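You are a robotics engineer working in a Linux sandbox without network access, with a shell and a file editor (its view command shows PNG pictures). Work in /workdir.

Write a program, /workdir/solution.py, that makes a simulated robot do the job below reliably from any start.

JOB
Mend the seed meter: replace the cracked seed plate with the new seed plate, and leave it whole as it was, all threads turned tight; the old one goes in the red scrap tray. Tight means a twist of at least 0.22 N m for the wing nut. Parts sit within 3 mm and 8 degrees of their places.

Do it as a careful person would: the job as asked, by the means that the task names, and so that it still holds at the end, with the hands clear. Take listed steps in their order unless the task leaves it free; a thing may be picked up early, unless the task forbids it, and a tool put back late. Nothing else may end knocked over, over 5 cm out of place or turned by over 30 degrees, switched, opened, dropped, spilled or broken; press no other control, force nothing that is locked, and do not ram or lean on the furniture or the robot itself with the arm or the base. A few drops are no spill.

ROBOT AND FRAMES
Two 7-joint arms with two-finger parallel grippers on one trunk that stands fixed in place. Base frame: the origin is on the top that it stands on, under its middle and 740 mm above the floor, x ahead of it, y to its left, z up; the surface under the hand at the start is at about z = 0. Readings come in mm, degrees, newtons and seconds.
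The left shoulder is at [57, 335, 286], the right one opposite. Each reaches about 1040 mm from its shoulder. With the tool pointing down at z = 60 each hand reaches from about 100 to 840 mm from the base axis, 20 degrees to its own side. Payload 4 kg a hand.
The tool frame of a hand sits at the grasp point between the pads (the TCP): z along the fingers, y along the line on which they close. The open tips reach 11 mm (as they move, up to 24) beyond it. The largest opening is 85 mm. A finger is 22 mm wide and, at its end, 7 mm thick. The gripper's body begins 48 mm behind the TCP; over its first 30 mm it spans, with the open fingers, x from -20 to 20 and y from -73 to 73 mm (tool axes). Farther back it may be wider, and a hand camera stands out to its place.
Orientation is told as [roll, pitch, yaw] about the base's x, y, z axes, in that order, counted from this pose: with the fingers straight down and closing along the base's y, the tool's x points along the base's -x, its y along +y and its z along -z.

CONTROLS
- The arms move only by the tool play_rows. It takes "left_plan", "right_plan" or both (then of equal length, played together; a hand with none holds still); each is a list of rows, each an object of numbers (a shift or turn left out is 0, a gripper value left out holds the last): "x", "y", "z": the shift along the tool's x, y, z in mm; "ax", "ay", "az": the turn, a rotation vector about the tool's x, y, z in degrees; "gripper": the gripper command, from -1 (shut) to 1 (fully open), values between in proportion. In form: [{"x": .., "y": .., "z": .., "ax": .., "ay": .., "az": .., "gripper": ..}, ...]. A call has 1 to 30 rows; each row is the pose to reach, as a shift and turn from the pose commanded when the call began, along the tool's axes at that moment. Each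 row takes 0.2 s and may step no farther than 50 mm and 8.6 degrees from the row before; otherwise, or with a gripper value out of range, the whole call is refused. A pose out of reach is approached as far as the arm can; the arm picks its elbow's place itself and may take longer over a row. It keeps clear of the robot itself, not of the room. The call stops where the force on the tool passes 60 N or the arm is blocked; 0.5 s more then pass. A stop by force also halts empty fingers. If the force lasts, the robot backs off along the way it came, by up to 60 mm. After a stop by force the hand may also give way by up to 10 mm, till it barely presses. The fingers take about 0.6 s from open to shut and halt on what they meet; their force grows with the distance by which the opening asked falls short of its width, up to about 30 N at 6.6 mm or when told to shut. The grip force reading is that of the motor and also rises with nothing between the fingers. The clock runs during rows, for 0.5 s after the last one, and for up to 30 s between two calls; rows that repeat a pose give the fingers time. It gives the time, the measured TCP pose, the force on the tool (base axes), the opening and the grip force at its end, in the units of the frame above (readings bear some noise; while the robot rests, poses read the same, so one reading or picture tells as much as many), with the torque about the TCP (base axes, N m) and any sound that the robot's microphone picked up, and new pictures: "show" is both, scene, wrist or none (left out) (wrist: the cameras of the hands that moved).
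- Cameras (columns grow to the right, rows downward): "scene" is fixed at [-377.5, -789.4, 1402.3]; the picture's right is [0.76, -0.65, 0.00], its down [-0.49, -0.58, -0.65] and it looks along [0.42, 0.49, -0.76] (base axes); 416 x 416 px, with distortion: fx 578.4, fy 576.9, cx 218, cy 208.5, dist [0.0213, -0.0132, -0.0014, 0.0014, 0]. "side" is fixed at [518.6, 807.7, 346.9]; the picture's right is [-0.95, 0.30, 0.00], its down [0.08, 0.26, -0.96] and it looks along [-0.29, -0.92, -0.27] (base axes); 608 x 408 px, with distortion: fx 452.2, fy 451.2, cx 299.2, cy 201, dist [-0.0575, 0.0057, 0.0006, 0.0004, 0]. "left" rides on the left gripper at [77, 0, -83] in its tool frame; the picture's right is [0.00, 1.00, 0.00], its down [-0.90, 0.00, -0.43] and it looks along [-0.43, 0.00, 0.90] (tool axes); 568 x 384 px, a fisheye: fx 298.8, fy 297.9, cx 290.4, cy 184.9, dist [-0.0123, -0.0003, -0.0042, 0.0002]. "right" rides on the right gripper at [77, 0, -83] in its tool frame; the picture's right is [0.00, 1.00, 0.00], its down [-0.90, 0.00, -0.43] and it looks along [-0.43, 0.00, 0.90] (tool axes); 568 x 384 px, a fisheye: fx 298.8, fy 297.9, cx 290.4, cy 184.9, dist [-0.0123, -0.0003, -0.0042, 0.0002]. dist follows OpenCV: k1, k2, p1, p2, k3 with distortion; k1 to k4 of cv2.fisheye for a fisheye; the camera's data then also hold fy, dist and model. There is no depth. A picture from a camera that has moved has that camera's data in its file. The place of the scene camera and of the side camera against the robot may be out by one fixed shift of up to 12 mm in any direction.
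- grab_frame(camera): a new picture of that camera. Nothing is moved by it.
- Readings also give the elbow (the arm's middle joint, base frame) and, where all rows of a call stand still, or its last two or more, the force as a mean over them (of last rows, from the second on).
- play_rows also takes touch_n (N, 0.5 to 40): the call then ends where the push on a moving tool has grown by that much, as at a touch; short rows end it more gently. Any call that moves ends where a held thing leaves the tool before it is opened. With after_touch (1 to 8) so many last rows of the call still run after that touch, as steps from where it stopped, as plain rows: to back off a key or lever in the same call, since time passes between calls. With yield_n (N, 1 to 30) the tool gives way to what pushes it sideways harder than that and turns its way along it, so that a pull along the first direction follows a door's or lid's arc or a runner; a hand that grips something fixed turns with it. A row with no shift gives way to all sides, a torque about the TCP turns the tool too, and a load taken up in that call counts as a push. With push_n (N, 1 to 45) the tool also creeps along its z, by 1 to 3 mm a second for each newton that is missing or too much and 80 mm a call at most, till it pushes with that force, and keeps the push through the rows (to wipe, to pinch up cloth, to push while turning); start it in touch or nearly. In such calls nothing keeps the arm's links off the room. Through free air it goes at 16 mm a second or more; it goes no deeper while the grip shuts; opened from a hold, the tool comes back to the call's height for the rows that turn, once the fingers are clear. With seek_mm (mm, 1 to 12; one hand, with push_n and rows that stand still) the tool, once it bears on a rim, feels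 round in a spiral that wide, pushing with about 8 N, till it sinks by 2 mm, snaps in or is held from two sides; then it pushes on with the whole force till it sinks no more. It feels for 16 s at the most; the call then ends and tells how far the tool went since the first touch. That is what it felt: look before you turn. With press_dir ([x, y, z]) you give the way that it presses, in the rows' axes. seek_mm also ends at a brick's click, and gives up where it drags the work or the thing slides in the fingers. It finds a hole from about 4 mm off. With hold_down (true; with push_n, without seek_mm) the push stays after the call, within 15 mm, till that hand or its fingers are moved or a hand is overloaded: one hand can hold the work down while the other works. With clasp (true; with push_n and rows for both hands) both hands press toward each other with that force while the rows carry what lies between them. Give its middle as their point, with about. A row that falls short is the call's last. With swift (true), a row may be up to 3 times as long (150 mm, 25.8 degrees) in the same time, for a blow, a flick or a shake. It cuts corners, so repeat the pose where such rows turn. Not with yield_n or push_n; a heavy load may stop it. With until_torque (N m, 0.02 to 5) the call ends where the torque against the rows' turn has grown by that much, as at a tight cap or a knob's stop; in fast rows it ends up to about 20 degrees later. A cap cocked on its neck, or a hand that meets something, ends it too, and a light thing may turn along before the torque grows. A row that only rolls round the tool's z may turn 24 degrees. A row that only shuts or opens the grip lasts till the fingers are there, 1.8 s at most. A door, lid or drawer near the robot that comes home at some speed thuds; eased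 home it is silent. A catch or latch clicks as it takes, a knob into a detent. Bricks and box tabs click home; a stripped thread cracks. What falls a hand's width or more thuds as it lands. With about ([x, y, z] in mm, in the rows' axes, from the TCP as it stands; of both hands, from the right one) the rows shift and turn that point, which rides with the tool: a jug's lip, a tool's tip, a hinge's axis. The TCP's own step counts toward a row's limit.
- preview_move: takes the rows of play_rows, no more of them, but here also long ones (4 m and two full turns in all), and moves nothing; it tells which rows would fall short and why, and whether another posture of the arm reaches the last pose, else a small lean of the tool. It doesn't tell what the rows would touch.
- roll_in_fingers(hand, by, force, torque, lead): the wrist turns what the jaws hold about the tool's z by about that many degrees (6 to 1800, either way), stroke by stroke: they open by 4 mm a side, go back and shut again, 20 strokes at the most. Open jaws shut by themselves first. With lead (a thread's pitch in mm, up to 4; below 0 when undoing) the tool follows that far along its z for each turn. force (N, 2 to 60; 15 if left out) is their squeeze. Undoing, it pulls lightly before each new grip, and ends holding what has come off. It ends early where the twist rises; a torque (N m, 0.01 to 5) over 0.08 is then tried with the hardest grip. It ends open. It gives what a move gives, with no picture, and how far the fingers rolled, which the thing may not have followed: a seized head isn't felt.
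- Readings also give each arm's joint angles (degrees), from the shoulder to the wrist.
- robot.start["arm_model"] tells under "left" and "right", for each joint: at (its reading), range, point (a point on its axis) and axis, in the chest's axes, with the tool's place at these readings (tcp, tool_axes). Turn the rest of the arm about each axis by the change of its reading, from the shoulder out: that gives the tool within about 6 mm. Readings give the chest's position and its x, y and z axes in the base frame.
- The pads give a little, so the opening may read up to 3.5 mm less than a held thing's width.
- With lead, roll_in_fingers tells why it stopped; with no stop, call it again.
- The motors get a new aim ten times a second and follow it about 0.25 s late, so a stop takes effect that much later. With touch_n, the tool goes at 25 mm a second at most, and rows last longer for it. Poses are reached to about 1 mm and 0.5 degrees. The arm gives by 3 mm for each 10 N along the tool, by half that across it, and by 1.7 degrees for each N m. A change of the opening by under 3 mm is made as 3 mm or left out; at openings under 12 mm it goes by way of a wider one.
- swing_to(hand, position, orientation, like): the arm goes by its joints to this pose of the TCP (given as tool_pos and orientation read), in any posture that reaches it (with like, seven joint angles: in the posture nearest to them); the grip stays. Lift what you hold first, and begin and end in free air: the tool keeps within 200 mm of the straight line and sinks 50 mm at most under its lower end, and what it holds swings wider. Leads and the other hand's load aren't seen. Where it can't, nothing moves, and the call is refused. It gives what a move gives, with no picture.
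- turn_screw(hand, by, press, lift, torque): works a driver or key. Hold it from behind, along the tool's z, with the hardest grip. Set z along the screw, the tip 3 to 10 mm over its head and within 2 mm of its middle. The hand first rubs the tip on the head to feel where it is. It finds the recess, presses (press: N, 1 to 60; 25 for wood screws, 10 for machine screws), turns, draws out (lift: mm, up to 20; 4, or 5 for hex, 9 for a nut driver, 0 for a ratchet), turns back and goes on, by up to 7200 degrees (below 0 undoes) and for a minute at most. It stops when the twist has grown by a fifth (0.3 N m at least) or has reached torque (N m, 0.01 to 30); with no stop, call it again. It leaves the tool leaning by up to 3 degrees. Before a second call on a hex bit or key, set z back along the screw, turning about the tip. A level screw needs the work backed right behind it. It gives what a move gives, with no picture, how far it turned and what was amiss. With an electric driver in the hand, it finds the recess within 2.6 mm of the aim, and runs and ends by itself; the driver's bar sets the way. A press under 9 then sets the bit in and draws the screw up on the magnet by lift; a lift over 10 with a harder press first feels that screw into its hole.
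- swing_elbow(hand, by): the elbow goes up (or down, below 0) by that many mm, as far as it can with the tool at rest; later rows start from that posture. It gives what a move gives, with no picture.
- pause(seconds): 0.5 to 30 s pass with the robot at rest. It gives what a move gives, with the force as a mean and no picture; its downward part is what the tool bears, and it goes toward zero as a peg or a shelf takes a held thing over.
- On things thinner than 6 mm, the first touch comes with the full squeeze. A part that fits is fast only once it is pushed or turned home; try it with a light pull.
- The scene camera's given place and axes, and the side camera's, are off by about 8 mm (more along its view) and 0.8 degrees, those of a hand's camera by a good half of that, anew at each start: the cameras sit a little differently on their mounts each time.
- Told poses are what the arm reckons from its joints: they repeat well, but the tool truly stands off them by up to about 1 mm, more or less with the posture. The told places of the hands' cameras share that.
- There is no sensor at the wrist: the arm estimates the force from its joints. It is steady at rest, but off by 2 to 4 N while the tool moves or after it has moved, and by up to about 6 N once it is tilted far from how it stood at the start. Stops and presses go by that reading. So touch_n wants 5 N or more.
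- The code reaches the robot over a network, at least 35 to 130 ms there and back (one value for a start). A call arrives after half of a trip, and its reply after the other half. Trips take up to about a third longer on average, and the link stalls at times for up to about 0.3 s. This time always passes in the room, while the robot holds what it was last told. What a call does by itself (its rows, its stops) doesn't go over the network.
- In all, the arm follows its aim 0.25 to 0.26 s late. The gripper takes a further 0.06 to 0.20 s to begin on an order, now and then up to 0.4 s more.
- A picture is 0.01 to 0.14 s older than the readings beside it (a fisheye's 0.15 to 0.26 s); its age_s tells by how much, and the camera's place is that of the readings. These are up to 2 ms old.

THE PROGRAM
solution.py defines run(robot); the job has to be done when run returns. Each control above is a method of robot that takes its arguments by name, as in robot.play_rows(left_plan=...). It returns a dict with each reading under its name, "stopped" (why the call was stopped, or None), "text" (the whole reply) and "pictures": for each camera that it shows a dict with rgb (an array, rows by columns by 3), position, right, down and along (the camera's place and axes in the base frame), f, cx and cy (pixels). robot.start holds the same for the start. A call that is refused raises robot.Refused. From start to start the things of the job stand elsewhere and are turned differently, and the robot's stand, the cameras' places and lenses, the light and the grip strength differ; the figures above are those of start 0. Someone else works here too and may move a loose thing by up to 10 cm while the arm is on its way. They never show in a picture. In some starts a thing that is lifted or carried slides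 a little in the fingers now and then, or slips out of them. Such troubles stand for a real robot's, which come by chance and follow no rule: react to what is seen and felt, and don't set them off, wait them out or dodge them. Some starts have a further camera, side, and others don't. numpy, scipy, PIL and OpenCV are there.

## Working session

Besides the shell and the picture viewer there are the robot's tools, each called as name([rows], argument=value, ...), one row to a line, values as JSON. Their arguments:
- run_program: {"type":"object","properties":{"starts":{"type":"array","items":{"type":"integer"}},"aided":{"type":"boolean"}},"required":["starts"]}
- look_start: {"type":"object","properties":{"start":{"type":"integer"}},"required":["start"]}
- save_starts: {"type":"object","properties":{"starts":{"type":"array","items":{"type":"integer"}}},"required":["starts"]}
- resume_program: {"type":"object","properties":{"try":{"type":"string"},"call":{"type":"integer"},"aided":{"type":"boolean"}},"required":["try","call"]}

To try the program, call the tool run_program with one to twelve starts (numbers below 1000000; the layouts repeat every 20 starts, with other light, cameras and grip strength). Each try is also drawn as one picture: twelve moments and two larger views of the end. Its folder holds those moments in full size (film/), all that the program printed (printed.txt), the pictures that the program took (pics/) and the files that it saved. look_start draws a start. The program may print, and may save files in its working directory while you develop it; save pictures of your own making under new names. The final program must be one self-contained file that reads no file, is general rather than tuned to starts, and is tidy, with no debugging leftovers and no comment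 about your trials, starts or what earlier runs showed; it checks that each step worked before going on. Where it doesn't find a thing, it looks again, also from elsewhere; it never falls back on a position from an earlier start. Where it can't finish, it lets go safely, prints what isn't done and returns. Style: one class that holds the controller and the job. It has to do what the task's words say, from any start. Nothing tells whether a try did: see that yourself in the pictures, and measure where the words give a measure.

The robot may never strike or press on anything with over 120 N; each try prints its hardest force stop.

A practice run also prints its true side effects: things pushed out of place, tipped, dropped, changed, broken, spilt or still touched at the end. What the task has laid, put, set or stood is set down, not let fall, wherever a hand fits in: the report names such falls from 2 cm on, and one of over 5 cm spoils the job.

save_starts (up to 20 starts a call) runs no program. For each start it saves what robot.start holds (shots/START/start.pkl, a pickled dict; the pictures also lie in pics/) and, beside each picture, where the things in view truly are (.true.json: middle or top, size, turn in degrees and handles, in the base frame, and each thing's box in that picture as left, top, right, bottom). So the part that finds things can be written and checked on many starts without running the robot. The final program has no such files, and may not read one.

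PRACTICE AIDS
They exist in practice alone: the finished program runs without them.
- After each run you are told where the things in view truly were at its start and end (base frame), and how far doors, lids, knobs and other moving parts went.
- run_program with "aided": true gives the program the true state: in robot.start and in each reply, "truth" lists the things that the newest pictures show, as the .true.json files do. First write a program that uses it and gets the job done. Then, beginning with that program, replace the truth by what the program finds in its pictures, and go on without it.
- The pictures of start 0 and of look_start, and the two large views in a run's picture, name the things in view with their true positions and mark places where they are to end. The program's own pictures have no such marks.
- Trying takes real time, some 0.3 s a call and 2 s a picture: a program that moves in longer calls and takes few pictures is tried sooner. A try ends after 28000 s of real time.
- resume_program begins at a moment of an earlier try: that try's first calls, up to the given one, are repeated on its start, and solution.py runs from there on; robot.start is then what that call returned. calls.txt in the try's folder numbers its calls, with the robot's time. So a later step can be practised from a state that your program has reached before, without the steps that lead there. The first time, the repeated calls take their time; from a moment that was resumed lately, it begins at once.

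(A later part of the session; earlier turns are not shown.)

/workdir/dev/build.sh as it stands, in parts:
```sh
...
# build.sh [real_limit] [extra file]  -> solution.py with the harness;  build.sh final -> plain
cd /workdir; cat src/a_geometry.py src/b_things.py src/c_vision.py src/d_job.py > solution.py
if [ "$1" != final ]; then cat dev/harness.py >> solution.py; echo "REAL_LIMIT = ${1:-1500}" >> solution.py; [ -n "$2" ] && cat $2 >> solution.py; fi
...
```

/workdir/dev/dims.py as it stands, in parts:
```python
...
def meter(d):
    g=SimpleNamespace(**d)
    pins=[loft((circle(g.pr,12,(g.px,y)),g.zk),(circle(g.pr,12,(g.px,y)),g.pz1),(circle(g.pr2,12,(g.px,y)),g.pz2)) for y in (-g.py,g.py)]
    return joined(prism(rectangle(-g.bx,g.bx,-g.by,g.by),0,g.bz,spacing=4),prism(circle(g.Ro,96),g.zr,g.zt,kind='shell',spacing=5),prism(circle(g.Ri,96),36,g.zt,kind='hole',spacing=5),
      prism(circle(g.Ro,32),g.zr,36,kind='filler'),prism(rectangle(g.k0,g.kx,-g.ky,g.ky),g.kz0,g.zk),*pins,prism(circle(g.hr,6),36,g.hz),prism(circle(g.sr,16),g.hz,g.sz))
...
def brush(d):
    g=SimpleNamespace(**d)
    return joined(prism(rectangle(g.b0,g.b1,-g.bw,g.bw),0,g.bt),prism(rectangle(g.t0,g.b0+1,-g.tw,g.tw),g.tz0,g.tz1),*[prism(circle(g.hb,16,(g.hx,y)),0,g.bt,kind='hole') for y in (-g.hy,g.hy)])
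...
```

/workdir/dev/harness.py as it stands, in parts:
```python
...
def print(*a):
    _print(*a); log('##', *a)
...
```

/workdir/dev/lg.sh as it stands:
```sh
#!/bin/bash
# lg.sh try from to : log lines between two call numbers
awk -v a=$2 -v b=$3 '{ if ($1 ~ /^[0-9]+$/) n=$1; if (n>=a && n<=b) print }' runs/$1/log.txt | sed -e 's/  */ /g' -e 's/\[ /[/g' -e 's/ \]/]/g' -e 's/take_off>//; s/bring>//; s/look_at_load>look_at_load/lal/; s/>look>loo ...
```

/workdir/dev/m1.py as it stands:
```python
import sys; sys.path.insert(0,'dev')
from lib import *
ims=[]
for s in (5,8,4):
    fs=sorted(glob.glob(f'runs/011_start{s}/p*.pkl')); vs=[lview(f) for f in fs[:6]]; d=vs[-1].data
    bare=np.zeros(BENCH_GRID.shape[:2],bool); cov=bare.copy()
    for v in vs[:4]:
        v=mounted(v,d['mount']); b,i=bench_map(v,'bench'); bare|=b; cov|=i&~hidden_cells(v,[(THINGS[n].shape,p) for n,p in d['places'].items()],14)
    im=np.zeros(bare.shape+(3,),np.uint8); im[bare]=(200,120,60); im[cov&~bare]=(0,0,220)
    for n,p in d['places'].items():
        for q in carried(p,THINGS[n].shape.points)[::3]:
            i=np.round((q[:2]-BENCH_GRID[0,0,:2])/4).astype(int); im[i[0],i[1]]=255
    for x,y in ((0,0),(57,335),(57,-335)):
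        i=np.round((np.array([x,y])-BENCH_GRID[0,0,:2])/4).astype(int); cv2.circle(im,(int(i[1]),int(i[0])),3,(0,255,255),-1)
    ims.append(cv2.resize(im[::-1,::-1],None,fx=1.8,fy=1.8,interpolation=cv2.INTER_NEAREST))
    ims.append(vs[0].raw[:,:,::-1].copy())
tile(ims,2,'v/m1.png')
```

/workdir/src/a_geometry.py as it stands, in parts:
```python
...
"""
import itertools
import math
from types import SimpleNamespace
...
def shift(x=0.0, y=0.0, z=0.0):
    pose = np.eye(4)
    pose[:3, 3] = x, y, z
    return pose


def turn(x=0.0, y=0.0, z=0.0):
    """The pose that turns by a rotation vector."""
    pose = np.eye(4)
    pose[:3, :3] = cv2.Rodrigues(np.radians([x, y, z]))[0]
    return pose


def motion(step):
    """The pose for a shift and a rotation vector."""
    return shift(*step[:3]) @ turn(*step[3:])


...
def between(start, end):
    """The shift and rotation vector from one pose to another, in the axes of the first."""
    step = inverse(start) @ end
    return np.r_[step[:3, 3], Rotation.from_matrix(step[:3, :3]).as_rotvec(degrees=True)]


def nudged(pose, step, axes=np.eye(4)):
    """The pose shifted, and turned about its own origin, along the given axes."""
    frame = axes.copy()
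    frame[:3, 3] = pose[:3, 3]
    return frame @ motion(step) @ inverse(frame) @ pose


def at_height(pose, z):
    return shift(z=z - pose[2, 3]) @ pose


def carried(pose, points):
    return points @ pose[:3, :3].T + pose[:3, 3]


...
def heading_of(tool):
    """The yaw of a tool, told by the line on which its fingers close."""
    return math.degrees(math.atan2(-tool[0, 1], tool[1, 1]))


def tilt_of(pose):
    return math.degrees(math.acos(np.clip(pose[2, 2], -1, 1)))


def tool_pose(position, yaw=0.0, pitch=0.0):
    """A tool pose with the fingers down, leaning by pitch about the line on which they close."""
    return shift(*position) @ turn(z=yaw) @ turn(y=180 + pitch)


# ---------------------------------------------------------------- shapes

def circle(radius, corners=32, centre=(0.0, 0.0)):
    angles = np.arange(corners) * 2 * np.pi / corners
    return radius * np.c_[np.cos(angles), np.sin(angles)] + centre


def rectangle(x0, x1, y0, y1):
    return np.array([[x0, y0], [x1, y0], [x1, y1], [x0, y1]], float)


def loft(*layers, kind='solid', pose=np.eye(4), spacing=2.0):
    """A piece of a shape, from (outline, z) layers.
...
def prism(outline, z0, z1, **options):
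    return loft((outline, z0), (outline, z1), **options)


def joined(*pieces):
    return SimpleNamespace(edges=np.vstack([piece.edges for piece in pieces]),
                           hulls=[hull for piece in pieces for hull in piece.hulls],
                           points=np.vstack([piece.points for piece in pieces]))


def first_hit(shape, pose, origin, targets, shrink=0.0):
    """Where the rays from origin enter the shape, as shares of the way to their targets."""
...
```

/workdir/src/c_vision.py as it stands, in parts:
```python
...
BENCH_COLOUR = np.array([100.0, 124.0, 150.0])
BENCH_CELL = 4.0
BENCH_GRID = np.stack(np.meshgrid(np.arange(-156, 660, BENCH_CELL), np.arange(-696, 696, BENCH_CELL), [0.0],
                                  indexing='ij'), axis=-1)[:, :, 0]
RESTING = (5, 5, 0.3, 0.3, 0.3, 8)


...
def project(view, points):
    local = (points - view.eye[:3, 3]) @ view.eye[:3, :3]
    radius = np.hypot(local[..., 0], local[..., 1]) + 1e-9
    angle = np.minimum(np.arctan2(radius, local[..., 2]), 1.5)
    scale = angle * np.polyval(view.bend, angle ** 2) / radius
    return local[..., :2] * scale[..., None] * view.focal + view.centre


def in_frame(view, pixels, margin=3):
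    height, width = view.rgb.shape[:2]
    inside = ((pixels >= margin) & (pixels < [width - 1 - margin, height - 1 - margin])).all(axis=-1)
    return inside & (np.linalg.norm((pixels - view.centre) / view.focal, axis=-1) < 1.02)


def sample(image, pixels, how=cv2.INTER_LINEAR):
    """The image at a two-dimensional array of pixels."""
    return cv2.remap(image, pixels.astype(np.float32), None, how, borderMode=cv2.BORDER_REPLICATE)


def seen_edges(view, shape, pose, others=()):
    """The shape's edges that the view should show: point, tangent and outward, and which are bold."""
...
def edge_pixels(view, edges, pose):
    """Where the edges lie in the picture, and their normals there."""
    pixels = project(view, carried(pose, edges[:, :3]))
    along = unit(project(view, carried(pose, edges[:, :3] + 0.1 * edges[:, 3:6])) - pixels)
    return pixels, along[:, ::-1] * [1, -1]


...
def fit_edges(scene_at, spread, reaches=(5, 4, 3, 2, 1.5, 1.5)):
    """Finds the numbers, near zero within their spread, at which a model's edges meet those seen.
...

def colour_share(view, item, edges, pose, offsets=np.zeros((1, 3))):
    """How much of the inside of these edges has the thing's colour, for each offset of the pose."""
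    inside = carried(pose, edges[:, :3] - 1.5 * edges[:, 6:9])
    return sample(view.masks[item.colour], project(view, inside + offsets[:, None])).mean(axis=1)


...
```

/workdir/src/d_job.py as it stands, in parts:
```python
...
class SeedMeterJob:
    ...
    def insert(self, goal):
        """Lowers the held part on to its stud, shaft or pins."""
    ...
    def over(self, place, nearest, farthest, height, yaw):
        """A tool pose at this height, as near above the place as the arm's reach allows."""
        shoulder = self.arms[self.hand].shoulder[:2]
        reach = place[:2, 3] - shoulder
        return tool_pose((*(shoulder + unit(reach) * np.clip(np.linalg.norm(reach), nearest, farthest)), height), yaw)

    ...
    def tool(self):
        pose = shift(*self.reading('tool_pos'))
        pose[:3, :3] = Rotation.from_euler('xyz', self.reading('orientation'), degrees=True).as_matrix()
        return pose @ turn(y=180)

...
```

```bash
cd /workdir; sed -i 's/for s in (5,8,4)/for s in (5,15,4)/' dev/m1.py; python3 dev/m1.py
```

```text
(no output)
```

View /workdir/v/m1.png

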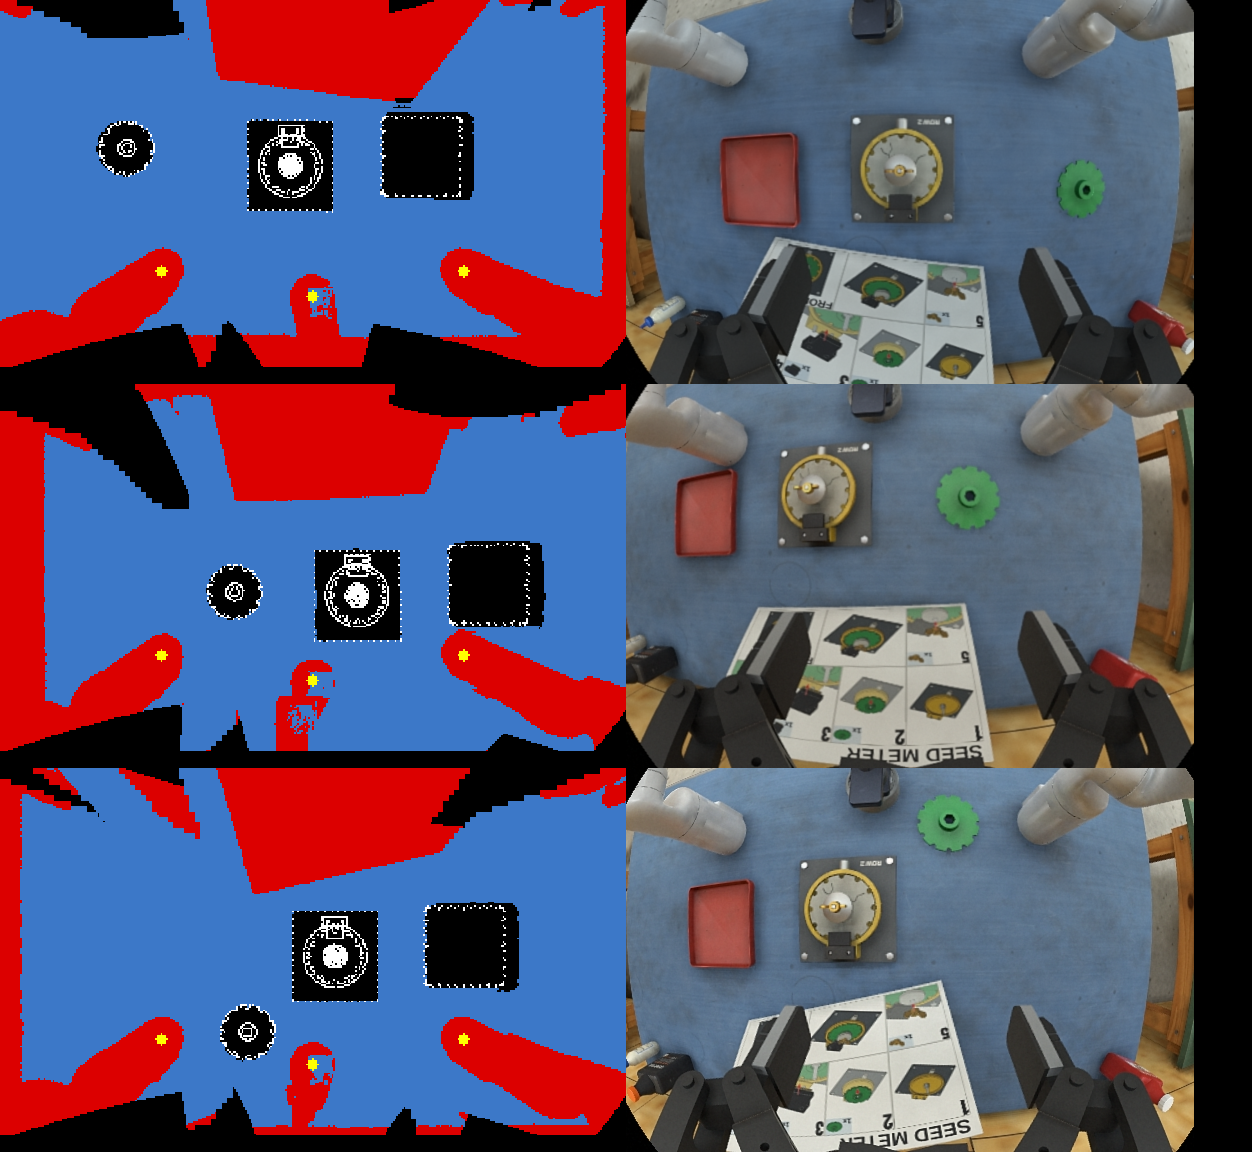

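```bash
cd /workdir; bash dev/lg.sh 011_start0 16 54 170 | sed 's/unscrew_nut>//' | cut -c1-150; echo; grep -n "tighten" runs/011_start0/log.txt | tail -22 | sed -e 's/  */ /g' -e 's/tighten_nut>//' | cut -c1-190
```

```text
16 50.5 reach_for_nut>travel>move l [289.7 50.7 170.] [0. -0.2 129.4] w 54.5 F [-0.3 -3.4 -0.6] Tz 0.05 J [49 18 -2 114 1 49 0] 
17 LOOK reach_for_nut
 meter [290.1 50.8 -0.1] -0.14
 note nut 0.89 [289.8 50.8 78.1] yaw 89.9 tilt 0.2 ('err', ([-0.2, 0.8, 0.1]), -90.0, 0)
18 55.0 reach_for_nut>travel>swing l [289.9 50.5 169.5] [0.1 0.1 -157.7] w 54.5 F [0.8 0.2 -0.3] Tz -0.09 J [51 17 1 114 0 48 -72] 
19 56.2 reach_for_nut>travel>move l [290. 50.5 170.5] [0.1 0.1 -157.8] w 54.5 F [0.3 -0.6 -0.8] Tz -0.06 J [51 17 1 114 0 49 -72] 
20 58.0 reach_for_nut>twist l [290.7 50.7 170.4] [0.1 -0.2 112.5] w 54.5 F [2.5 -0.5 1.2] Tz -0.04 J [4 35 -69 112 38 60 -22] 
21 59.0 reach_for_nut>move l [289.6 51.3 136.1] [-0.2 0.2 112.6] w 54.5 F [-0.4 -0.7 0.] Tz -0.02 J [7 37 -64 116 42 54 -26] 
22 59.7 reach_for_nut>grasp>move l [290.2 50.8 136.3] [0.1 -0.3 112.] w 54.5 F [-0.9 0.1 -0.8] Tz -0.13 J [7 37 -64 115 42 55 -25] 
23 61.9 reach_for_nut>grasp>move l [290.2 51.3 106.1] [0.3 0.3 112.6] w 54.5 F [0.1 -0.6 1.3] Tz 0.0 J [9 40 -60 118 46 50 -28] 
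24 63.5 reach_for_nut>grasp>grip l [290.2 50.7 105.9] [0.4 0.4 112.6] w 16.8 F [0.6 -1.1 0.6] Tz 0.02 J [10 40 -60 118 46 50 -28] 
25 66.3 twist l [290.2 49.9 107.3] [0.1 -0.3 -67.2] w 17.2 F [0.2 1.5 -1.7] Tz -0.01 J [98 42 72 121 -50 56 -111] 
26 69.6 twist l [291.7 49.9 106.9] [0. 0.3 112.7] w 54.5 F [-0.8 1. 0.8] Tz -0.01 J [9 40 -61 117 46 50 -29] 
27 72.9 twist l [290.2 49.8 108.2] [-0.2 -0.3 -67.3] w 17.2 F [-0.5 -1.3 -1.7] Tz 0.01 J [98 41 72 120 -50 56 -111] 
28 76.2 twist l [291. 49.8 107.3] [-0.1 0.4 112.6] w 54.5 F [-0.1 -1.3 0.6] Tz 0.0 J [9 40 -61 118 46 50 -29] 
29 79.5 twist l [290.1 49.7 108.4] [-0.1 -0.3 -67.1] w 17.2 F [-0.2 -0.6 -2.9] Tz -0.01 J [98 41 72 121 -50 56 -111] 
30 82.9 twist l [290.2 50. 107.9] [0. 0.2 112.8] w 54.5 F [2.2 -0.3 0.9] Tz -0.01 J [10 40 -60 118 46 50 -29] 
31 86.2 twist l [290.1 49.9 108.8] [-0.3 -0.4 -67.1] w 17.2 F [2.2 -1. -3.8] Tz -0.02 J [98 41 72 120 -50 56 -111] 
32 90.1 twist l [290.3 49.9 108.3] [0. 0.2 112.7] w 54.5 F [0.5 -0.4 -0.1] Tz -0.02 J [9 40 -61 117 46 51 -29] 
33 93.5 twist l [290.1 49.9 109.6] [-0.1 -0.1 -67.2] w 17.2 F [2.4 2. -0.1] Tz -0.18 J [98 41 72 120 -49 56 -111] 
34 96.9 twist l [290.8 50.2 109.1] [0. 0.1 112.7] w 54.5 F [0.8 -0.4 0.9] Tz -0.06 J [10 40 -60 117 46 51 -29] 
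35 100.4 twist l [290.2 50.2 110.2] [-0.1 -0.1 -67.] w 17.2 F [1.7 1.9 -3.9] Tz -0.06 J [98 41 72 120 -49 56 -111] 
36 104.7 twist l [290.6 50.1 109.5] [-0.1 0.4 112.7] w 54.5 F [-0.3 -0.9 1.3] Tz -0.07 J [9 39 -60 118 46 50 -29] 
37 107.9 twist l [290. 50.2 110.5] [-0.1 -0.2 -67.1] w 17.2 F [2.5 2.5 -4.4] Tz 0.03 J [98 41 72 120 -49 56 -111] 
38 112.3 twist l [290.5 50.1 110.2] [-0.1 0.2 112.8] w 54.5 F [0.4 -1.6 0.6] Tz 0.01 J [9 40 -61 117 46 51 -29] 
39 115.6 twist l [289.9 50.3 111.2] [0. -0.4 -67.] w 17.2 F [1.7 0.9 -1.3] Tz -0.1 J [98 41 73 121 -49 56 -111] 
40 119.4 twist l [290.9 50.7 111.2] [0.1 0.1 112.6] w 54.5 F [-1.2 -1.3 -1.2] Tz -0.09 J [9 39 -61 117 45 51 -28] 
41 123.0 twist l [290. 50.1 112.1] [0. -0.1 -67.] w 17.2 F [3.1 0.6 -3.6] Tz -0.09 J [98 41 73 120 -49 57 -112] 
42 126.4 twist l [290.7 50.2 111.5] [0.3 0.5 112.8] w 54.5 F [-0.8 -0.6 0.] Tz 0.06 J [9 39 -60 118 45 50 -28] 
43 129.9 twist l [290.1 50.3 112.7] [-0.1 -0.2 -66.9] w 17.2 F [1.8 0.6 -5.5] Tz 0.01 J [98 41 73 120 -49 57 -112] 
44 134.0 twist l [290.5 50.4 111.8] [0. 0. 112.6] w 54.5 F [0.4 0.5 -0.1] Tz 0.04 J [10 39 -60 117 45 51 -28] 
45 137.4 twist l [290.3 49.8 113.3] [-0.1 -0.4 -67.4] w 17.2 F [-0.9 -1.6 -1.9] Tz -0.15 J [98 41 73 120 -49 57 -111] 
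46 140.8 twist l [290.8 50.3 112.3] [-0.1 0.3 112.7] w 54.5 F [-1.2 -0.1 -0.5] Tz -0.07 J [9 39 -60 117 45 51 -28] 
47 144.5 twist l [290. 50.3 113.6] [-0.1 -0.2 -66.9] w 17.2 F [2.7 2.2 -4.7] Tz -0.08 J [98 41 73 120 -49 57 -112] 
48 148.6 twist l [290.7 50.1 113.2] [0. 0.5 112.4] w 54.5 F [0.3 -0.8 1.1] Tz -0.07 J [9 39 -60 117 45 50 -28] 
49 152.1 twist l [289.4 50. 116.4] [0.1 -0.4 -67.] w 16.8 F [-1. 0.6 1.4] Tz 0.01 J [99 41 73 120 -48 57 -112] MOVED nut [290.0, 50.0, 97.0]->[289.0, 
50 153.5 move l [290.2 50.6 123.2] [0.1 -0.3 -67.3] w 16.8 F [-0.2 -0.8 -1.7] Tz -0.16 J [99 40 74 120 -47 58 -113] MOVED nut [289.0, 50.0, 99.0]->[29
51 LOOK lift
52 154.4 lift>move l [290.2 50.5 130.1] [0.1 -0.3 -67.2] w 16.8 F [0.3 0.2 -1.4] Tz -0.13 J [100 39 75 119 -46 58 -114] load-err [0.6 -0.6 0.1] tilt 0
53 LOOK lal load-err [0.6 -0.6 0.1] tilt 0/0
 load nut [0.1 0.1 0.1] [0. -0.1 0.1] at [290.6 50.6 102.] yaw -89.8 tilt 0.3
54 LOOK lal load-err [0.6 0.6 -0.] tilt 0/0
 load nut [0.1 -0. 0.1] [-0. -0. 0.1] at [290.5 50.6 101.9] yaw -89.8 tilt 0.3

378:282 LOOK look>look
380:## tighten the wing nut: the wing nut binds before it is down
381:283 548.4 reach_for_nut>travel>swing r [288.2 50.2 169.9] [ 0.2 0.1 -121.2] w 54.1 F [ 0.3 1.9 -1.7] Tz 0.0 J [58 26 -1 99 1 54 -1] 
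382:284 549.5 reach_for_nut>travel>move r [289.3 49.5 169.7] [ -0.4 -0.3 -121.2] w 54.1 F [ 0.6 0.1 -1.5] Tz -0.12 J [57 27 -2 99 0 55 0] 
383:285 LOOK reach_for_nut>look>look
387:## tighten the wing nut: the wing nut is not seen on the stud
388:286 551.3 reach_for_nut>travel>move r [289.2 49.9 170. ] [ 0.2 0.1 -120.7] w 54.1 F [ 0.6 1.2 -1.9] Tz -0.07 J [58 26 -2 99 1 54 0] 
389:287 LOOK reach_for_nut>look>look
393:## tighten the wing nut: the wing nut is not seen on the stud
394:288 553.2 reach_for_nut>travel>move r [289.9 49.4 169.8] [ 0.2 0.1 -121.2] w 54.1 F [ 0.2 1. -3. ] Tz -0.03 J [58 26 -1 99 1 54 -1] 
395:289 LOOK reach_for_nut>look>look
399:## tighten the wing nut: the wing nut is not seen on the stud
400:290 554.9 reach_for_nut>travel>move r [289. 50. 171.] [ -0.3 0.2 -121.2] w 54.1 F [ 0.7 0.1 -1.6] Tz -0.12 J [57 26 -2 99 0 54 0] 
401:291 LOOK reach_for_nut>look>look
405:## tighten the wing nut: the wing nut is not seen on the stud
406:292 556.5 reach_for_nut>travel>move r [289.1 49.9 170.1] [ 0.1 -0.4 -121.2] w 54.1 F [-0.1 -0.7 -0.9] Tz -0.06 J [58 27 -1 99 1 55 -1] 
407:293 LOOK reach_for_nut>look>look
411:## tighten the wing nut: the wing nut is not seen on the stud
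412:294 558.2 reach_for_nut>travel>move r [289.9 49.3 168.9] [ 0.2 0.1 -121.2] w 54.1 F [ 1.5 0.2 -0.5] Tz 0.02 J [58 27 -1 99 1 54 -1] 
413:295 LOOK reach_for_nut>look>look
417:## tighten the wing nut: the wing nut is not seen on the stud
418:## Not done: tighten the wing nut, check the work
```

```bash
cd /workdir; mkdir -p old && cp src/*.py old/ && python3 - <<'E'
import re
s=open('src/a_geometry.py').read()
s=s.replace("import itertools\nimport math","import functools\nimport itertools\nimport math")
s=s.replace('''def at_height(pose, z):''','''def is_near(first, second, distance, angle):
    step = between(first, second)
    return np.linalg.norm(step[:3]) < distance and np.linalg.norm(step[3:]) < angle


def way_between(start, end, count):
    """Poses along the straight way from one pose to another, without these two."""
    step = between(start, end)
    return [start @ motion(step * share) for share in np.linspace(0, 1, count + 2)[1:-1]]


def at_height(pose, z):''')
s=s.replace('''def tool_pose(position, yaw=0.0, pitch=0.0):
    """A tool pose with the fingers down, leaning by pitch about the line on which they close."""
    return shift(*position) @ turn(z=yaw) @ turn(y=180 + pitch)
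''','''def tool_pose(position, yaw=0.0, pitch=0.0):
    """A tool pose with the fingers down, leaning by pitch so that the camera goes up."""
    return shift(*position) @ turn(z=yaw) @ turn(y=180 + pitch)


def straightened(tool):
    return tool_pose(tool[:3, 3], heading_of(tool))


def lean_of(tool):
    return 180 - tilt_of(tool)
''')
open('src/a_geometry.py','w').write(s)
E
cat > src/b_things.py <<'E'
# ---------------------------------------------------------------- the things of the job

TRAY_FLOOR = 4.0
THREAD_PITCH = 1.25
THREAD_LENGTH = 8.0
FINGER_ROOM = 22.0      # how much wider than a part the fingers open to pass it

METER_BASE = prism(rectangle(-100, 100, -94.8, 94.8), 0, 7.5, spacing=5)
METER_PAN = prism(circle(69.9, 96), 27.8, 41.8, kind='shell', spacing=5)
METER_BLOCK = prism(rectangle(64.4, 89.2, -27.7, 27.7), 7.5, 43.9, spacing=4)


def meter_shape():
    """The bare meter about its axis, with x toward the pins of the brush."""
    posts = [(45, (0, 0), 7.5, 28), (69.9, (0, 0), 27.8, 36), (4, (0, 0), 54, 92),
             *[(2.9, (77, y), 44, 56) for y in (-16, 16)],
             *[(7, corner, 7.5, 12) for corner in rectangle(-86, 86, -81, 81)]]
    return joined(
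        METER_BASE, METER_PAN, METER_BLOCK,
        prism(circle(62.4, 96), 36, 41.8, kind='hole', spacing=5),
        prism(circle(10.4, 6), 36, 54, kind='filler', spacing=20),
        prism(circle(10, 8, (0, 30)), -92, -68, kind='filler', pose=turn(z=90) @ turn(x=90), spacing=20),
        *[prism(circle(radius, 24 if radius > 50 else 8, centre), low, high, kind='filler', spacing=20)
          for radius, centre, low, high in posts])


def tray_shape():
    corner = np.array([[1, 0.91], [0.973, 0.973], [0.91, 1]])
    outline = np.vstack([corner @ turn(z=yaw)[:2, :2].T for yaw in range(0, 360, 90)])
    return joined(
        loft((86.4 * outline, 0), (88.5 * outline, 25), kind='shell', spacing=6),
        prism(86 * outline, 0, TRAY_FLOOR, kind='filler', spacing=50),
        *[prism(rectangle(83, 86, -84, 84), 0, 24, kind='filler', pose=turn(z=yaw), spacing=50)
          for yaw in range(0, 360, 90)])


def plate_shape():
    """A seed plate: a disc with twelve notches and a boss with a six-sided bore."""
    arc, rim = np.radians(np.linspace(-70, -290, 8)), np.radians(np.linspace(4.6, 25.4, 7)[1:-1])
    tooth = np.vstack([np.c_[58 + 5.1 * np.cos(arc), 5.1 * np.sin(arc)], 60 * np.c_[np.cos(rim), np.sin(rim)]])
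    outline = np.vstack([tooth @ turn(z=yaw)[:2, :2].T for yaw in range(0, 360, 30)])
    return joined(
        prism(outline, 0, 5, kind='shell', spacing=5),
        prism(circle(60), 0, 5, kind='filler', spacing=20),
        prism(circle(18.8), 5, 22, spacing=3),
        prism(circle(11.2, 6), 0, 22, kind='hole', spacing=1.5))


def brush_shape():
    """The cut-off brush about the middle between its two holes, with its tongue toward -x."""
    return joined(
        prism(rectangle(-10.85, 10.85, -25.8, 25.8), 0.4, 15.9),
        prism(rectangle(-35.5, -10.5, -19.6, 19.6), 6.9, 15.3),
        prism(rectangle(-34, -23, -18, 18), -1, 6.9, kind='filler', spacing=6),
        *[prism(circle(3.5, 16, (0, y)), 0.4, 15.9, kind='hole') for y in (-16, 16)])


def cone_shape():
    return joined(
        loft((circle(25.85, 48), 0), (circle(25.85, 48), 12), (circle(4.4, 48), 20), spacing=3),
        prism(circle(4.4, 24), 0, 20, kind='hole'))


def nut_shape():
    """The wing nut, with its wings along x."""
    wing = np.array([[7, 1.7], [19.7, 6.4], [21.9, 17.8], [20.6, 20.8], [12.4, 21.8], [7, 11]])
    return joined(
        loft((circle(9.35), 0), (circle(8.1), 13)),
        prism(circle(4.1, 24), 0, 13, kind='hole'),
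        *[prism(wing, -1.9, 1.9, pose=turn(z=yaw) @ turn(x=90), spacing=1.5) for yaw in (0, 180)])


def tip_length(opening):
    """How far the finger tips reach beyond the TCP."""
    return float(np.interp(opening, [17, 36, 52, 70, 85], [24.5, 23.6, 21, 16.5, 11]))


def hand_shape(opening):
    """The fingers, their links and the palm, in the tool frame."""
    tip, inner = tip_length(opening), opening / 2
    layers = [(rectangle(-19, 19, 8, 48 + opening / 4), -75),
              (rectangle(-14, 14, inner + 5, inner + 27), tip - 50),
              (rectangle(-11.3, 11.3, inner, inner + 13), tip - 37),
              (rectangle(-11.3, 11.3, inner, inner + 7.5), tip + 0.3)]
    return joined(prism(rectangle(-38, 38, -45, 45), -140, -72, kind='filler', spacing=20),
                  *[loft(*layers[i:i + 2], kind='filler', pose=turn(z=yaw), spacing=6)
                    for i in range(3) for yaw in (0, 180)])


@functools.lru_cache
def hand_points(width):
    """Points of hand, camera and wrist, with the fingers both close to a part this wide and clear of it."""
    shut = hand_shape(width).points
    palm = np.mgrid[-40:40:10j, -47:47:12j, -140:-70:3j].reshape(3, -1).T
    camera = np.mgrid[48:110:8j, -50:50:13j, -127:-66:5j].reshape(3, -1).T
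    return np.vstack([shut + np.sign(shut) * [0, 3, 0], hand_shape(width + FINGER_ROOM).points, palm, camera,
                      prism(circle(55, 16), -360, -140, kind='filler', spacing=20).points])


def turned_round(rests, step, period=360):
    return [turn(z=yaw) @ rest for rest in rests for yaw in range(0, period, step)]


def thing(shape, colour, patch, middle, symmetry, **details):
    """Describes a thing.

    patch: inner and outer radius of what it shows of its colour from above, about its middle.
    symmetry: the turn about its z after which it is the same, 0 if it is round.
    twins: turns about its z after which it looks nearly the same.
    coats: its pieces with their colours. tipped: the ways it may lie other than upright.
    seat: its pose on the meter. entries: the heights at which its holes meet stud, shaft or pins.
    grips: the tool's yaws on it while it stands. floor: the lowest that the finger tips may go on it.
    width: the opening in those grips. pinches: pairs of points to take it by when it has tipped over.
    """
    return SimpleNamespace(**{**dict(shape=shape, colour=colour, patch=patch, middle=np.array(middle, float),
                                     symmetry=symmetry, twins=(0,), coats=[(shape, colour)], tipped=[], pinches=[]),
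                              **details})


ARM_COLUMN = prism(circle(56, 12), 0, 700, kind='filler', spacing=200)
TRUNK = joined(prism(circle(52, 12), 0, 105, kind='filler', spacing=200),
               prism(rectangle(-130, -10, -35, 35), 0, 700, kind='filler', spacing=200))
PLATE = dict(
    shape=plate_shape(), patch=(22, 56), middle=(0, 0, 5), symmetry=60, twins=(0, 30),
    seat=shift(z=36), entries=(92, 54), grips=range(0, 360, 60), floor=7.3, width=33.6,
    tipped=turned_round([turn(x=tilt) @ turn(z=yaw) for tilt in (12, 24) for yaw in range(0, 30, 5)], 30))
THINGS = {
    'meter': thing(meter_shape(), 'yellow', (61, 71), (0, 0, 40), 360,
                   coats=[(METER_BASE, 'dark'), (METER_BLOCK, 'yellow'), (METER_PAN, 'yellow')]),
    'tray': thing(tray_shape(), 'red', (62, 95), (0, 0, 12), 90),
    'old plate': thing(colour='pale', **PLATE),
    'new plate': thing(colour='green', **PLATE),
    'brush': thing(
        brush_shape(), 'dark', (0, 22), (-10, 0, 10), 360,
        seat=shift(77, 0, 44), entries=(56,), grips=(0, 180), floor=2.5, width=52,
        tipped=turned_round([turn(x=180), turn(x=90), turn(x=-90), turn(y=90), turn(y=-90)], 12),
        pinches=[((0, -25.8, 8), (0, 25.8, 8)), ((-35.5, 0, 11), (10.85, 0, 11)), ((0, 0, 0.4), (0, 0, 15.9))]),
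    'cone': thing(
        cone_shape(), 'pale', (6, 23), (0, 0, 9), 0,
        seat=shift(z=58), entries=(92,), grips=range(0, 360, 30), floor=2, width=52,
        tipped=[turn(x=180), *turned_round([turn(x=22), turn(x=158)], 30), *turned_round([turn(x=90)], 15)],
        pinches=[((x, y, 6), (-x, -y, 6)) for x, y in circle(25.85, 24)[:12]]),
    'nut': thing(
        nut_shape(), 'yellow', (0, 13), (0, 0, 10), 180,
        seat=shift(z=78), entries=(92,), grips=(22.5, 157.5, 202.5, 337.5), floor=3.5, width=17,
        tipped=turned_round([turn(x=90) @ turn(z=19), turn(x=90) @ turn(z=-19), turn(x=127), turn(x=180)], 12),
        pinches=[((-21.9, 0, 17.8), (21.9, 0, 17.8)), ((0, -8.5, 6), (0, 8.5, 6)), ((0, 0, 0), (0, 0, 19))]),
}
PARTS = ('old plate', 'new plate', 'brush', 'cone', 'nut')


def upright_grip(item, yaw, pitch):
    """The tool's pose on a part that stands, in the part's frame."""
    tips = item.floor + 11 * abs(math.sin(math.radians(pitch)))
    return tool_pose((0, 0, tips), yaw, pitch) @ shift(z=-tip_length(item.width))


def grips_on(item, place):
    """The ways to hold a part where it lies: tool pose, width, and how far the pads reach past the contact."""
    if tilt_of(place) < 40:
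        for yaw, pitch in itertools.product(item.grips, range(-24, 25, 8)):
            yield place @ upright_grip(item, yaw, pitch), item.width, 4.0
    for pinch in item.pinches:
        ends = carried(place, np.array(pinch, float))
        x, y, rise = ends[1] - ends[0]
        width = round(math.dist(*pinch))
        if abs(rise) < 0.45 * width:
            for flip, pitch in itertools.product((0, 180), range(-40, 41, 8)):
                tips = tool_pose(ends.mean(axis=0) - [0, 0, abs(rise) / 2], flip + math.degrees(math.atan2(-x, y)), pitch)
                yield tips @ shift(z=6 - tip_length(width)), width, 6.0


def righting_pitch(hold):
    """The tool's pitch at which a part held like this is most upright, and the tilt that is left then."""
    x, y, z = hold[:3, 2]
    return (math.degrees(math.atan2(x, -z)) if abs(y) < 0.7 else 0.0), math.degrees(math.asin(min(1.0, abs(y))))


E
python3 - <<'E'
s=open('/workdir/old/c_vision.py').read()
i=s.index('def colour_share')
head=s[:i]
head=head.replace('''BENCH_CELL = 4.0
BENCH_GRID = np.stack(np.meshgrid(np.arange(-156, 660, BENCH_CELL), np.arange(-696, 696, BENCH_CELL), [0.0],
                                  indexing='ij'), axis=-1)[:, :, 0]
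RESTING = (5, 5, 0.3, 0.3, 0.3, 8)
''','''RESTING = (5, 5, 0.3, 0.3, 0.3, 8)      # how far a fit may shift and turn a thing that rests on a flat top
LOOSE = (5, 5, 5, 15, 15, 15)           # and one that may lie any way
''')
tail='''def inner_pixels(view, edges, pose):
    return project(view, carried(pose, edges[:, :3] - 1.5 * edges[:, 6:9]))


def rough_poses(views, item, poses, offsets, others=(), count=5):
    """The few best matches among the poses, each tried at all the offsets."""
    middle, scores = carried(poses[0], item.middle), np.zeros((len(poses), len(offsets)))
    for view in views:
        slides = (project(view, middle + offsets) - project(view, middle))[:, None]
        lines = cv2.GaussianBlur(view.lines, (0, 0), max(0.7, view.focal[0] / math.dist(middle, view.eye[:3, 3])))
        for score, pose in zip(scores, poses):
            edges, bold = seen_edges(view, item.shape, pose, others)
            if bold.sum() >= 15:
                edges, bold = edges[::len(edges) // 150 + 1], bold[::len(edges) // 150 + 1]
                pixels, (across, down) = (array for array in zip(edge_pixels(view, edges, pose), (np.array, np.transpose)))
    return scores
'''
tail='''def inner_pixels(view, edges, pose):
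    return project(view, carried(pose, edges[:, :3] - 1.5 * edges[:, 6:9]))


def rough_poses(views, item, poses, offsets, others=(), count=5):
    """The few best matches among the poses, each tried at all the offsets."""
    middle, scores = carried(poses[0], item.middle), np.zeros((len(poses), len(offsets)))
    for view in views:
        slides = (project(view, middle + offsets) - project(view, middle))[:, None]
        lines = cv2.GaussianBlur(view.lines, (0, 0), max(0.7, view.focal[0] / math.dist(middle, view.eye[:3, 3])))
        for score, pose in zip(scores, poses):
            edges, bold = seen_edges(view, item.shape, pose, others)
            if bold.sum() >= 15:
                edges, bold = edges[::len(edges) // 150 + 1], bold[::len(edges) // 150 + 1]
                pixels, normals = edge_pixels(view, edges, pose)
                ways = np.c_[normals[:, 0] ** 2 - normals[:, 1] ** 2, 2 * normals.prod(axis=1)]
                weights = np.where(bold, 1.0, 0.6)[:, None]
                score += np.tensordot(sample(lines, pixels + slides), ways * weights / weights.sum())
                score += 0.3 * sample(view.masks[item.colour], inner_pixels(view, edges, pose) + slides).mean(axis=1)
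    return [shift(*offsets[scores[i].argmax()]) @ poses[i] for i in np.argsort(-scores.max(axis=1))[:count]]


def fine_pose(views, item, pose, spread, others=(), axes=np.eye(4), reaches=(4, 3, 2, 1.5, 1.5)):
    """Fits the thing's pose, which may change by about spread along the axes. Gives a merit and the pose."""
    def scene(step):
        return [(view, item.shape, nudged(pose, step, axes), others) for view in views]

    step, share = fit_edges(scene, spread, reaches)
    pose, colours = nudged(pose, step, axes), []
    for view in views:
        edges, bold = seen_edges(view, item.shape, pose, others)
        if bold.any():
            colours += list(sample(view.masks[item.colour], inner_pixels(view, edges[bold], pose)[None])[0])
    return (share * min(1.0, 0.2 + 1.6 * np.mean(colours)) if len(colours) >= 15 else 0.0), pose


def best_of(matches):
    return max(matches, key=lambda match: match[0], default=(0.0, None))


def offset_grid(reach, step, first=(1, 0, 0), second=(0, 1, 0)):
    steps = np.arange(-reach, reach + step / 2, step)
    return (steps[:, None, None] * first + steps[None, :, None] * second).reshape(-1, 3)


def poses_about(views, item, middle, rests, loose, others=()):
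    """Matches for a thing with its middle near this point, and turned like one of the rests.

    Unless it is loose, it keeps the height and the tilt that it is given.
    """
    offsets = offset_grid(12, 2.4)
    if loose:
        offsets = np.vstack([offsets + [0, 0, z] for z in (-10, -5, 0, 5, 10)])
    poses = [shift(*middle) @ rest @ shift(*-item.middle) for rest in rests]
    return [fine_pose(views, item, pose @ turn(z=twin), LOOSE if loose else RESTING, others)
            for pose in rough_poses(views, item, poses, offsets, () if loose else others, 6 // len(item.twins) + 2)
            for twin in item.twins]


def yaws_of(item, rest):
    """The rest, turned to all the different yaws."""
    period = item.symmetry if tilt_of(rest) < 10 else 360
    return turned_round([at_origin(rest)], 4 if item.patch[1] > 50 else 10, max(period, 1))


# ---------------------------------------------------------------- maps of the bench

BENCH_CELL = 4.0
BENCH_GRID = np.stack(np.meshgrid(np.arange(-156, 660, BENCH_CELL), np.arange(-696, 696, BENCH_CELL), [0.0],
                                  indexing='ij'), axis=-1)[:, :, 0]


def cell_index(cells, points):
    """The cells of these points in a map of the bench, however fine it is."""
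    size = BENCH_CELL * len(BENCH_GRID) / len(cells)
    index = ((points[..., :2] - BENCH_GRID[0, 0, :2] + BENCH_CELL / 2) // size).astype(int)
    index = index.clip(0, np.array(cells.shape[:2]) - 1)
    return index[..., 0], index[..., 1]


def map_values(cells, points):
    return cells[cell_index(cells, points)]


def hidden_cells(view, things, margin, height=0.0):
    """The bench's cells, raised by height, that these (shape, pose) hide when grown by the margin."""
    coarse = BENCH_GRID[1::3, 1::3] + [0, 0, height]
    hidden = np.zeros(coarse.shape[:2], np.uint8)
    for shape, pose in things:
        hits = first_hit(shape, pose, view.eye[:3, 3], coarse.reshape(-1, 3), -margin)
        hidden |= (hits < 1.1).reshape(hidden.shape)
    return cv2.resize(hidden, BENCH_GRID.shape[1::-1], interpolation=cv2.INTER_NEAREST) > 0


def bench_map(view, mask, height=0.0):
    """Which of the bench's cells, raised by height, lie in this mask of the view, and which are in sight."""
    pixels = project(view, BENCH_GRID + [0, 0, height])
    in_sight = in_frame(view, pixels) & ~hidden_cells(view, [(view.fingers, view.tool)], 2.5, height)
    return (sample(mask, pixels) > 0.5) & in_sight, in_sight


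def room_map(blocked):
    """The distance of each cell from the blocked ones, below zero inside them. Specks don't count."""
    blocked = cv2.morphologyEx(blocked.astype(np.uint8), cv2.MORPH_OPEN, np.ones((3, 3), np.uint8))
    return BENCH_CELL * (cv2.distanceTransform(1 - blocked, cv2.DIST_L2, 5).clip(0, 1000)
                         - cv2.distanceTransform(blocked, cv2.DIST_L2, 5).clip(0, 1000))


def grown(heights, cells):
    return cv2.dilate(heights, cv2.getStructuringElement(cv2.MORPH_ELLIPSE, (2 * cells + 1, 2 * cells + 1)))


def relief_map(things, clutter):
    """The height of all that stands on the bench, in three layers: grown sideways by 2, 6 and 14 mm."""
    heights = cv2.resize((5 * (5 - clutter)).clip(0, 300), None, fx=2, fy=2)
    for shape, pose in things:
        points = carried(pose, shape.points)
        (x0, y0, _), (x1, y1, _) = points.min(axis=0), points.max(axis=0)
        feet = np.mgrid[x0:x1:1.9, y0:y1:1.9, :1].reshape(3, -1).T
        feet[:, 2] = 1e5 * (1 - first_hit(shape, pose, pose[:3, 3] * [1, 1, 0] + [0, 0, 1e5], feet).clip(0, 1))
        points = np.vstack([points, feet])
        np.maximum.at(heights, cell_index(heights, points), points[:, 2])
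    return np.dstack([grown(heights, cells) for cells in (1, 3, 7)])


def unexplained(view, colour, coats):
    """Where the view has this colour, though the (points, colour) of known things don't or have another shade."""
    expected = np.zeros(view.rgb.shape[:2], np.uint8)
    for points, coat in sorted(coats, key=lambda coat: coat[0][:, 2].min()):
        cv2.fillConvexPoly(expected, cv2.convexHull(project(view, points).round().astype(np.int32)), int(coat == colour))
    if not expected.any():
        return view.masks[colour]
    shade = view.rgb.mean(axis=2)
    unlike = abs(shade / np.median(shade[expected > 0]) - 1) > 0.1
    return view.masks[colour] * ((grown(expected, 2) == 0) | unlike)


def patches(views, item, coats, heights, ceiling, count=4):
    """The few points, at these heights and under the ceiling map, about which the views show the thing's colour."""
    inner, outer = item.patch
    reach = int((outer + 24) / BENCH_CELL)
    radius = BENCH_CELL * np.hypot(*np.mgrid[-reach:reach + 1, -reach:reach + 1])
    inside, around = (radius >= inner) & (radius <= outer), (radius > outer + 12) & (radius <= outer + 24)
    masks, scores = [unexplained(view, item.colour, coats) for view in views], []
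    for height in heights:
        votes, voters = np.sum([bench_map(view, mask, height) for view, mask in zip(views, masks)], axis=0)
        agreed = (votes / np.maximum(voters, 1)) ** 2 * (voters / len(views)) ** 0.25
        scores.append(cv2.filter2D(agreed, -1, inside / inside.sum() - around / around.sum()) * (height <= ceiling))
    scores, found = np.array(scores), []
    while len(found) < count and scores.max() > 0.15:
        level, *cell = np.unravel_index(scores.argmax(), scores.shape)
        found.append(BENCH_GRID[tuple(cell)] + [0, 0, heights[level]])
        scores[:, np.linalg.norm((BENCH_GRID - found[-1])[..., :2], axis=2) < outer + 8] = 0
    return found


'''
open('/workdir/src/c_vision.py','w').write(head+tail)
s=open('/workdir/src/a_geometry.py').read()
s=s.replace('''def carried(pose, points):''','''def at_origin(pose):
    return shift(*-pose[:3, 3]) @ pose


def carried(pose, points):''')
open('/workdir/src/a_geometry.py','w').write(s)
E
python3 -c "
import sys; sys.path.insert(0,'dev')
from lib import *
print({n:(len(t.shape.points),len(t.tipped),len(t.shape.hulls)) for n,t in THINGS.items()}, len(hand_points(52)))
p=THINGS['meter'].shape.points; print(p[p[:,0]<-75][-60:][::6])"
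```

```text
{'meter': (1438, 0, 13), 'tray': (408, 0, 5), 'old plate': (904, 144, 2), 'new plate': (904, 144, 2), 'brush': (424, 150, 3), 'cone': (768, 49, 1), 'nut': (528, 120, 3)} 1848
[[-92.    -8.54  26.46]
 [-80.     0.    40.  ]
 [-80.03 -78.53   7.5 ]
 [-83.53 -86.97   7.5 ]
 [-91.97 -83.47  12.  ]
 [-86.   -74.     9.75]
 [-80.03  83.47   7.5 ]
 [-83.53  75.03   7.5 ]
 [-91.97  78.53  12.  ]
 [-86.    88.     9.75]]
```

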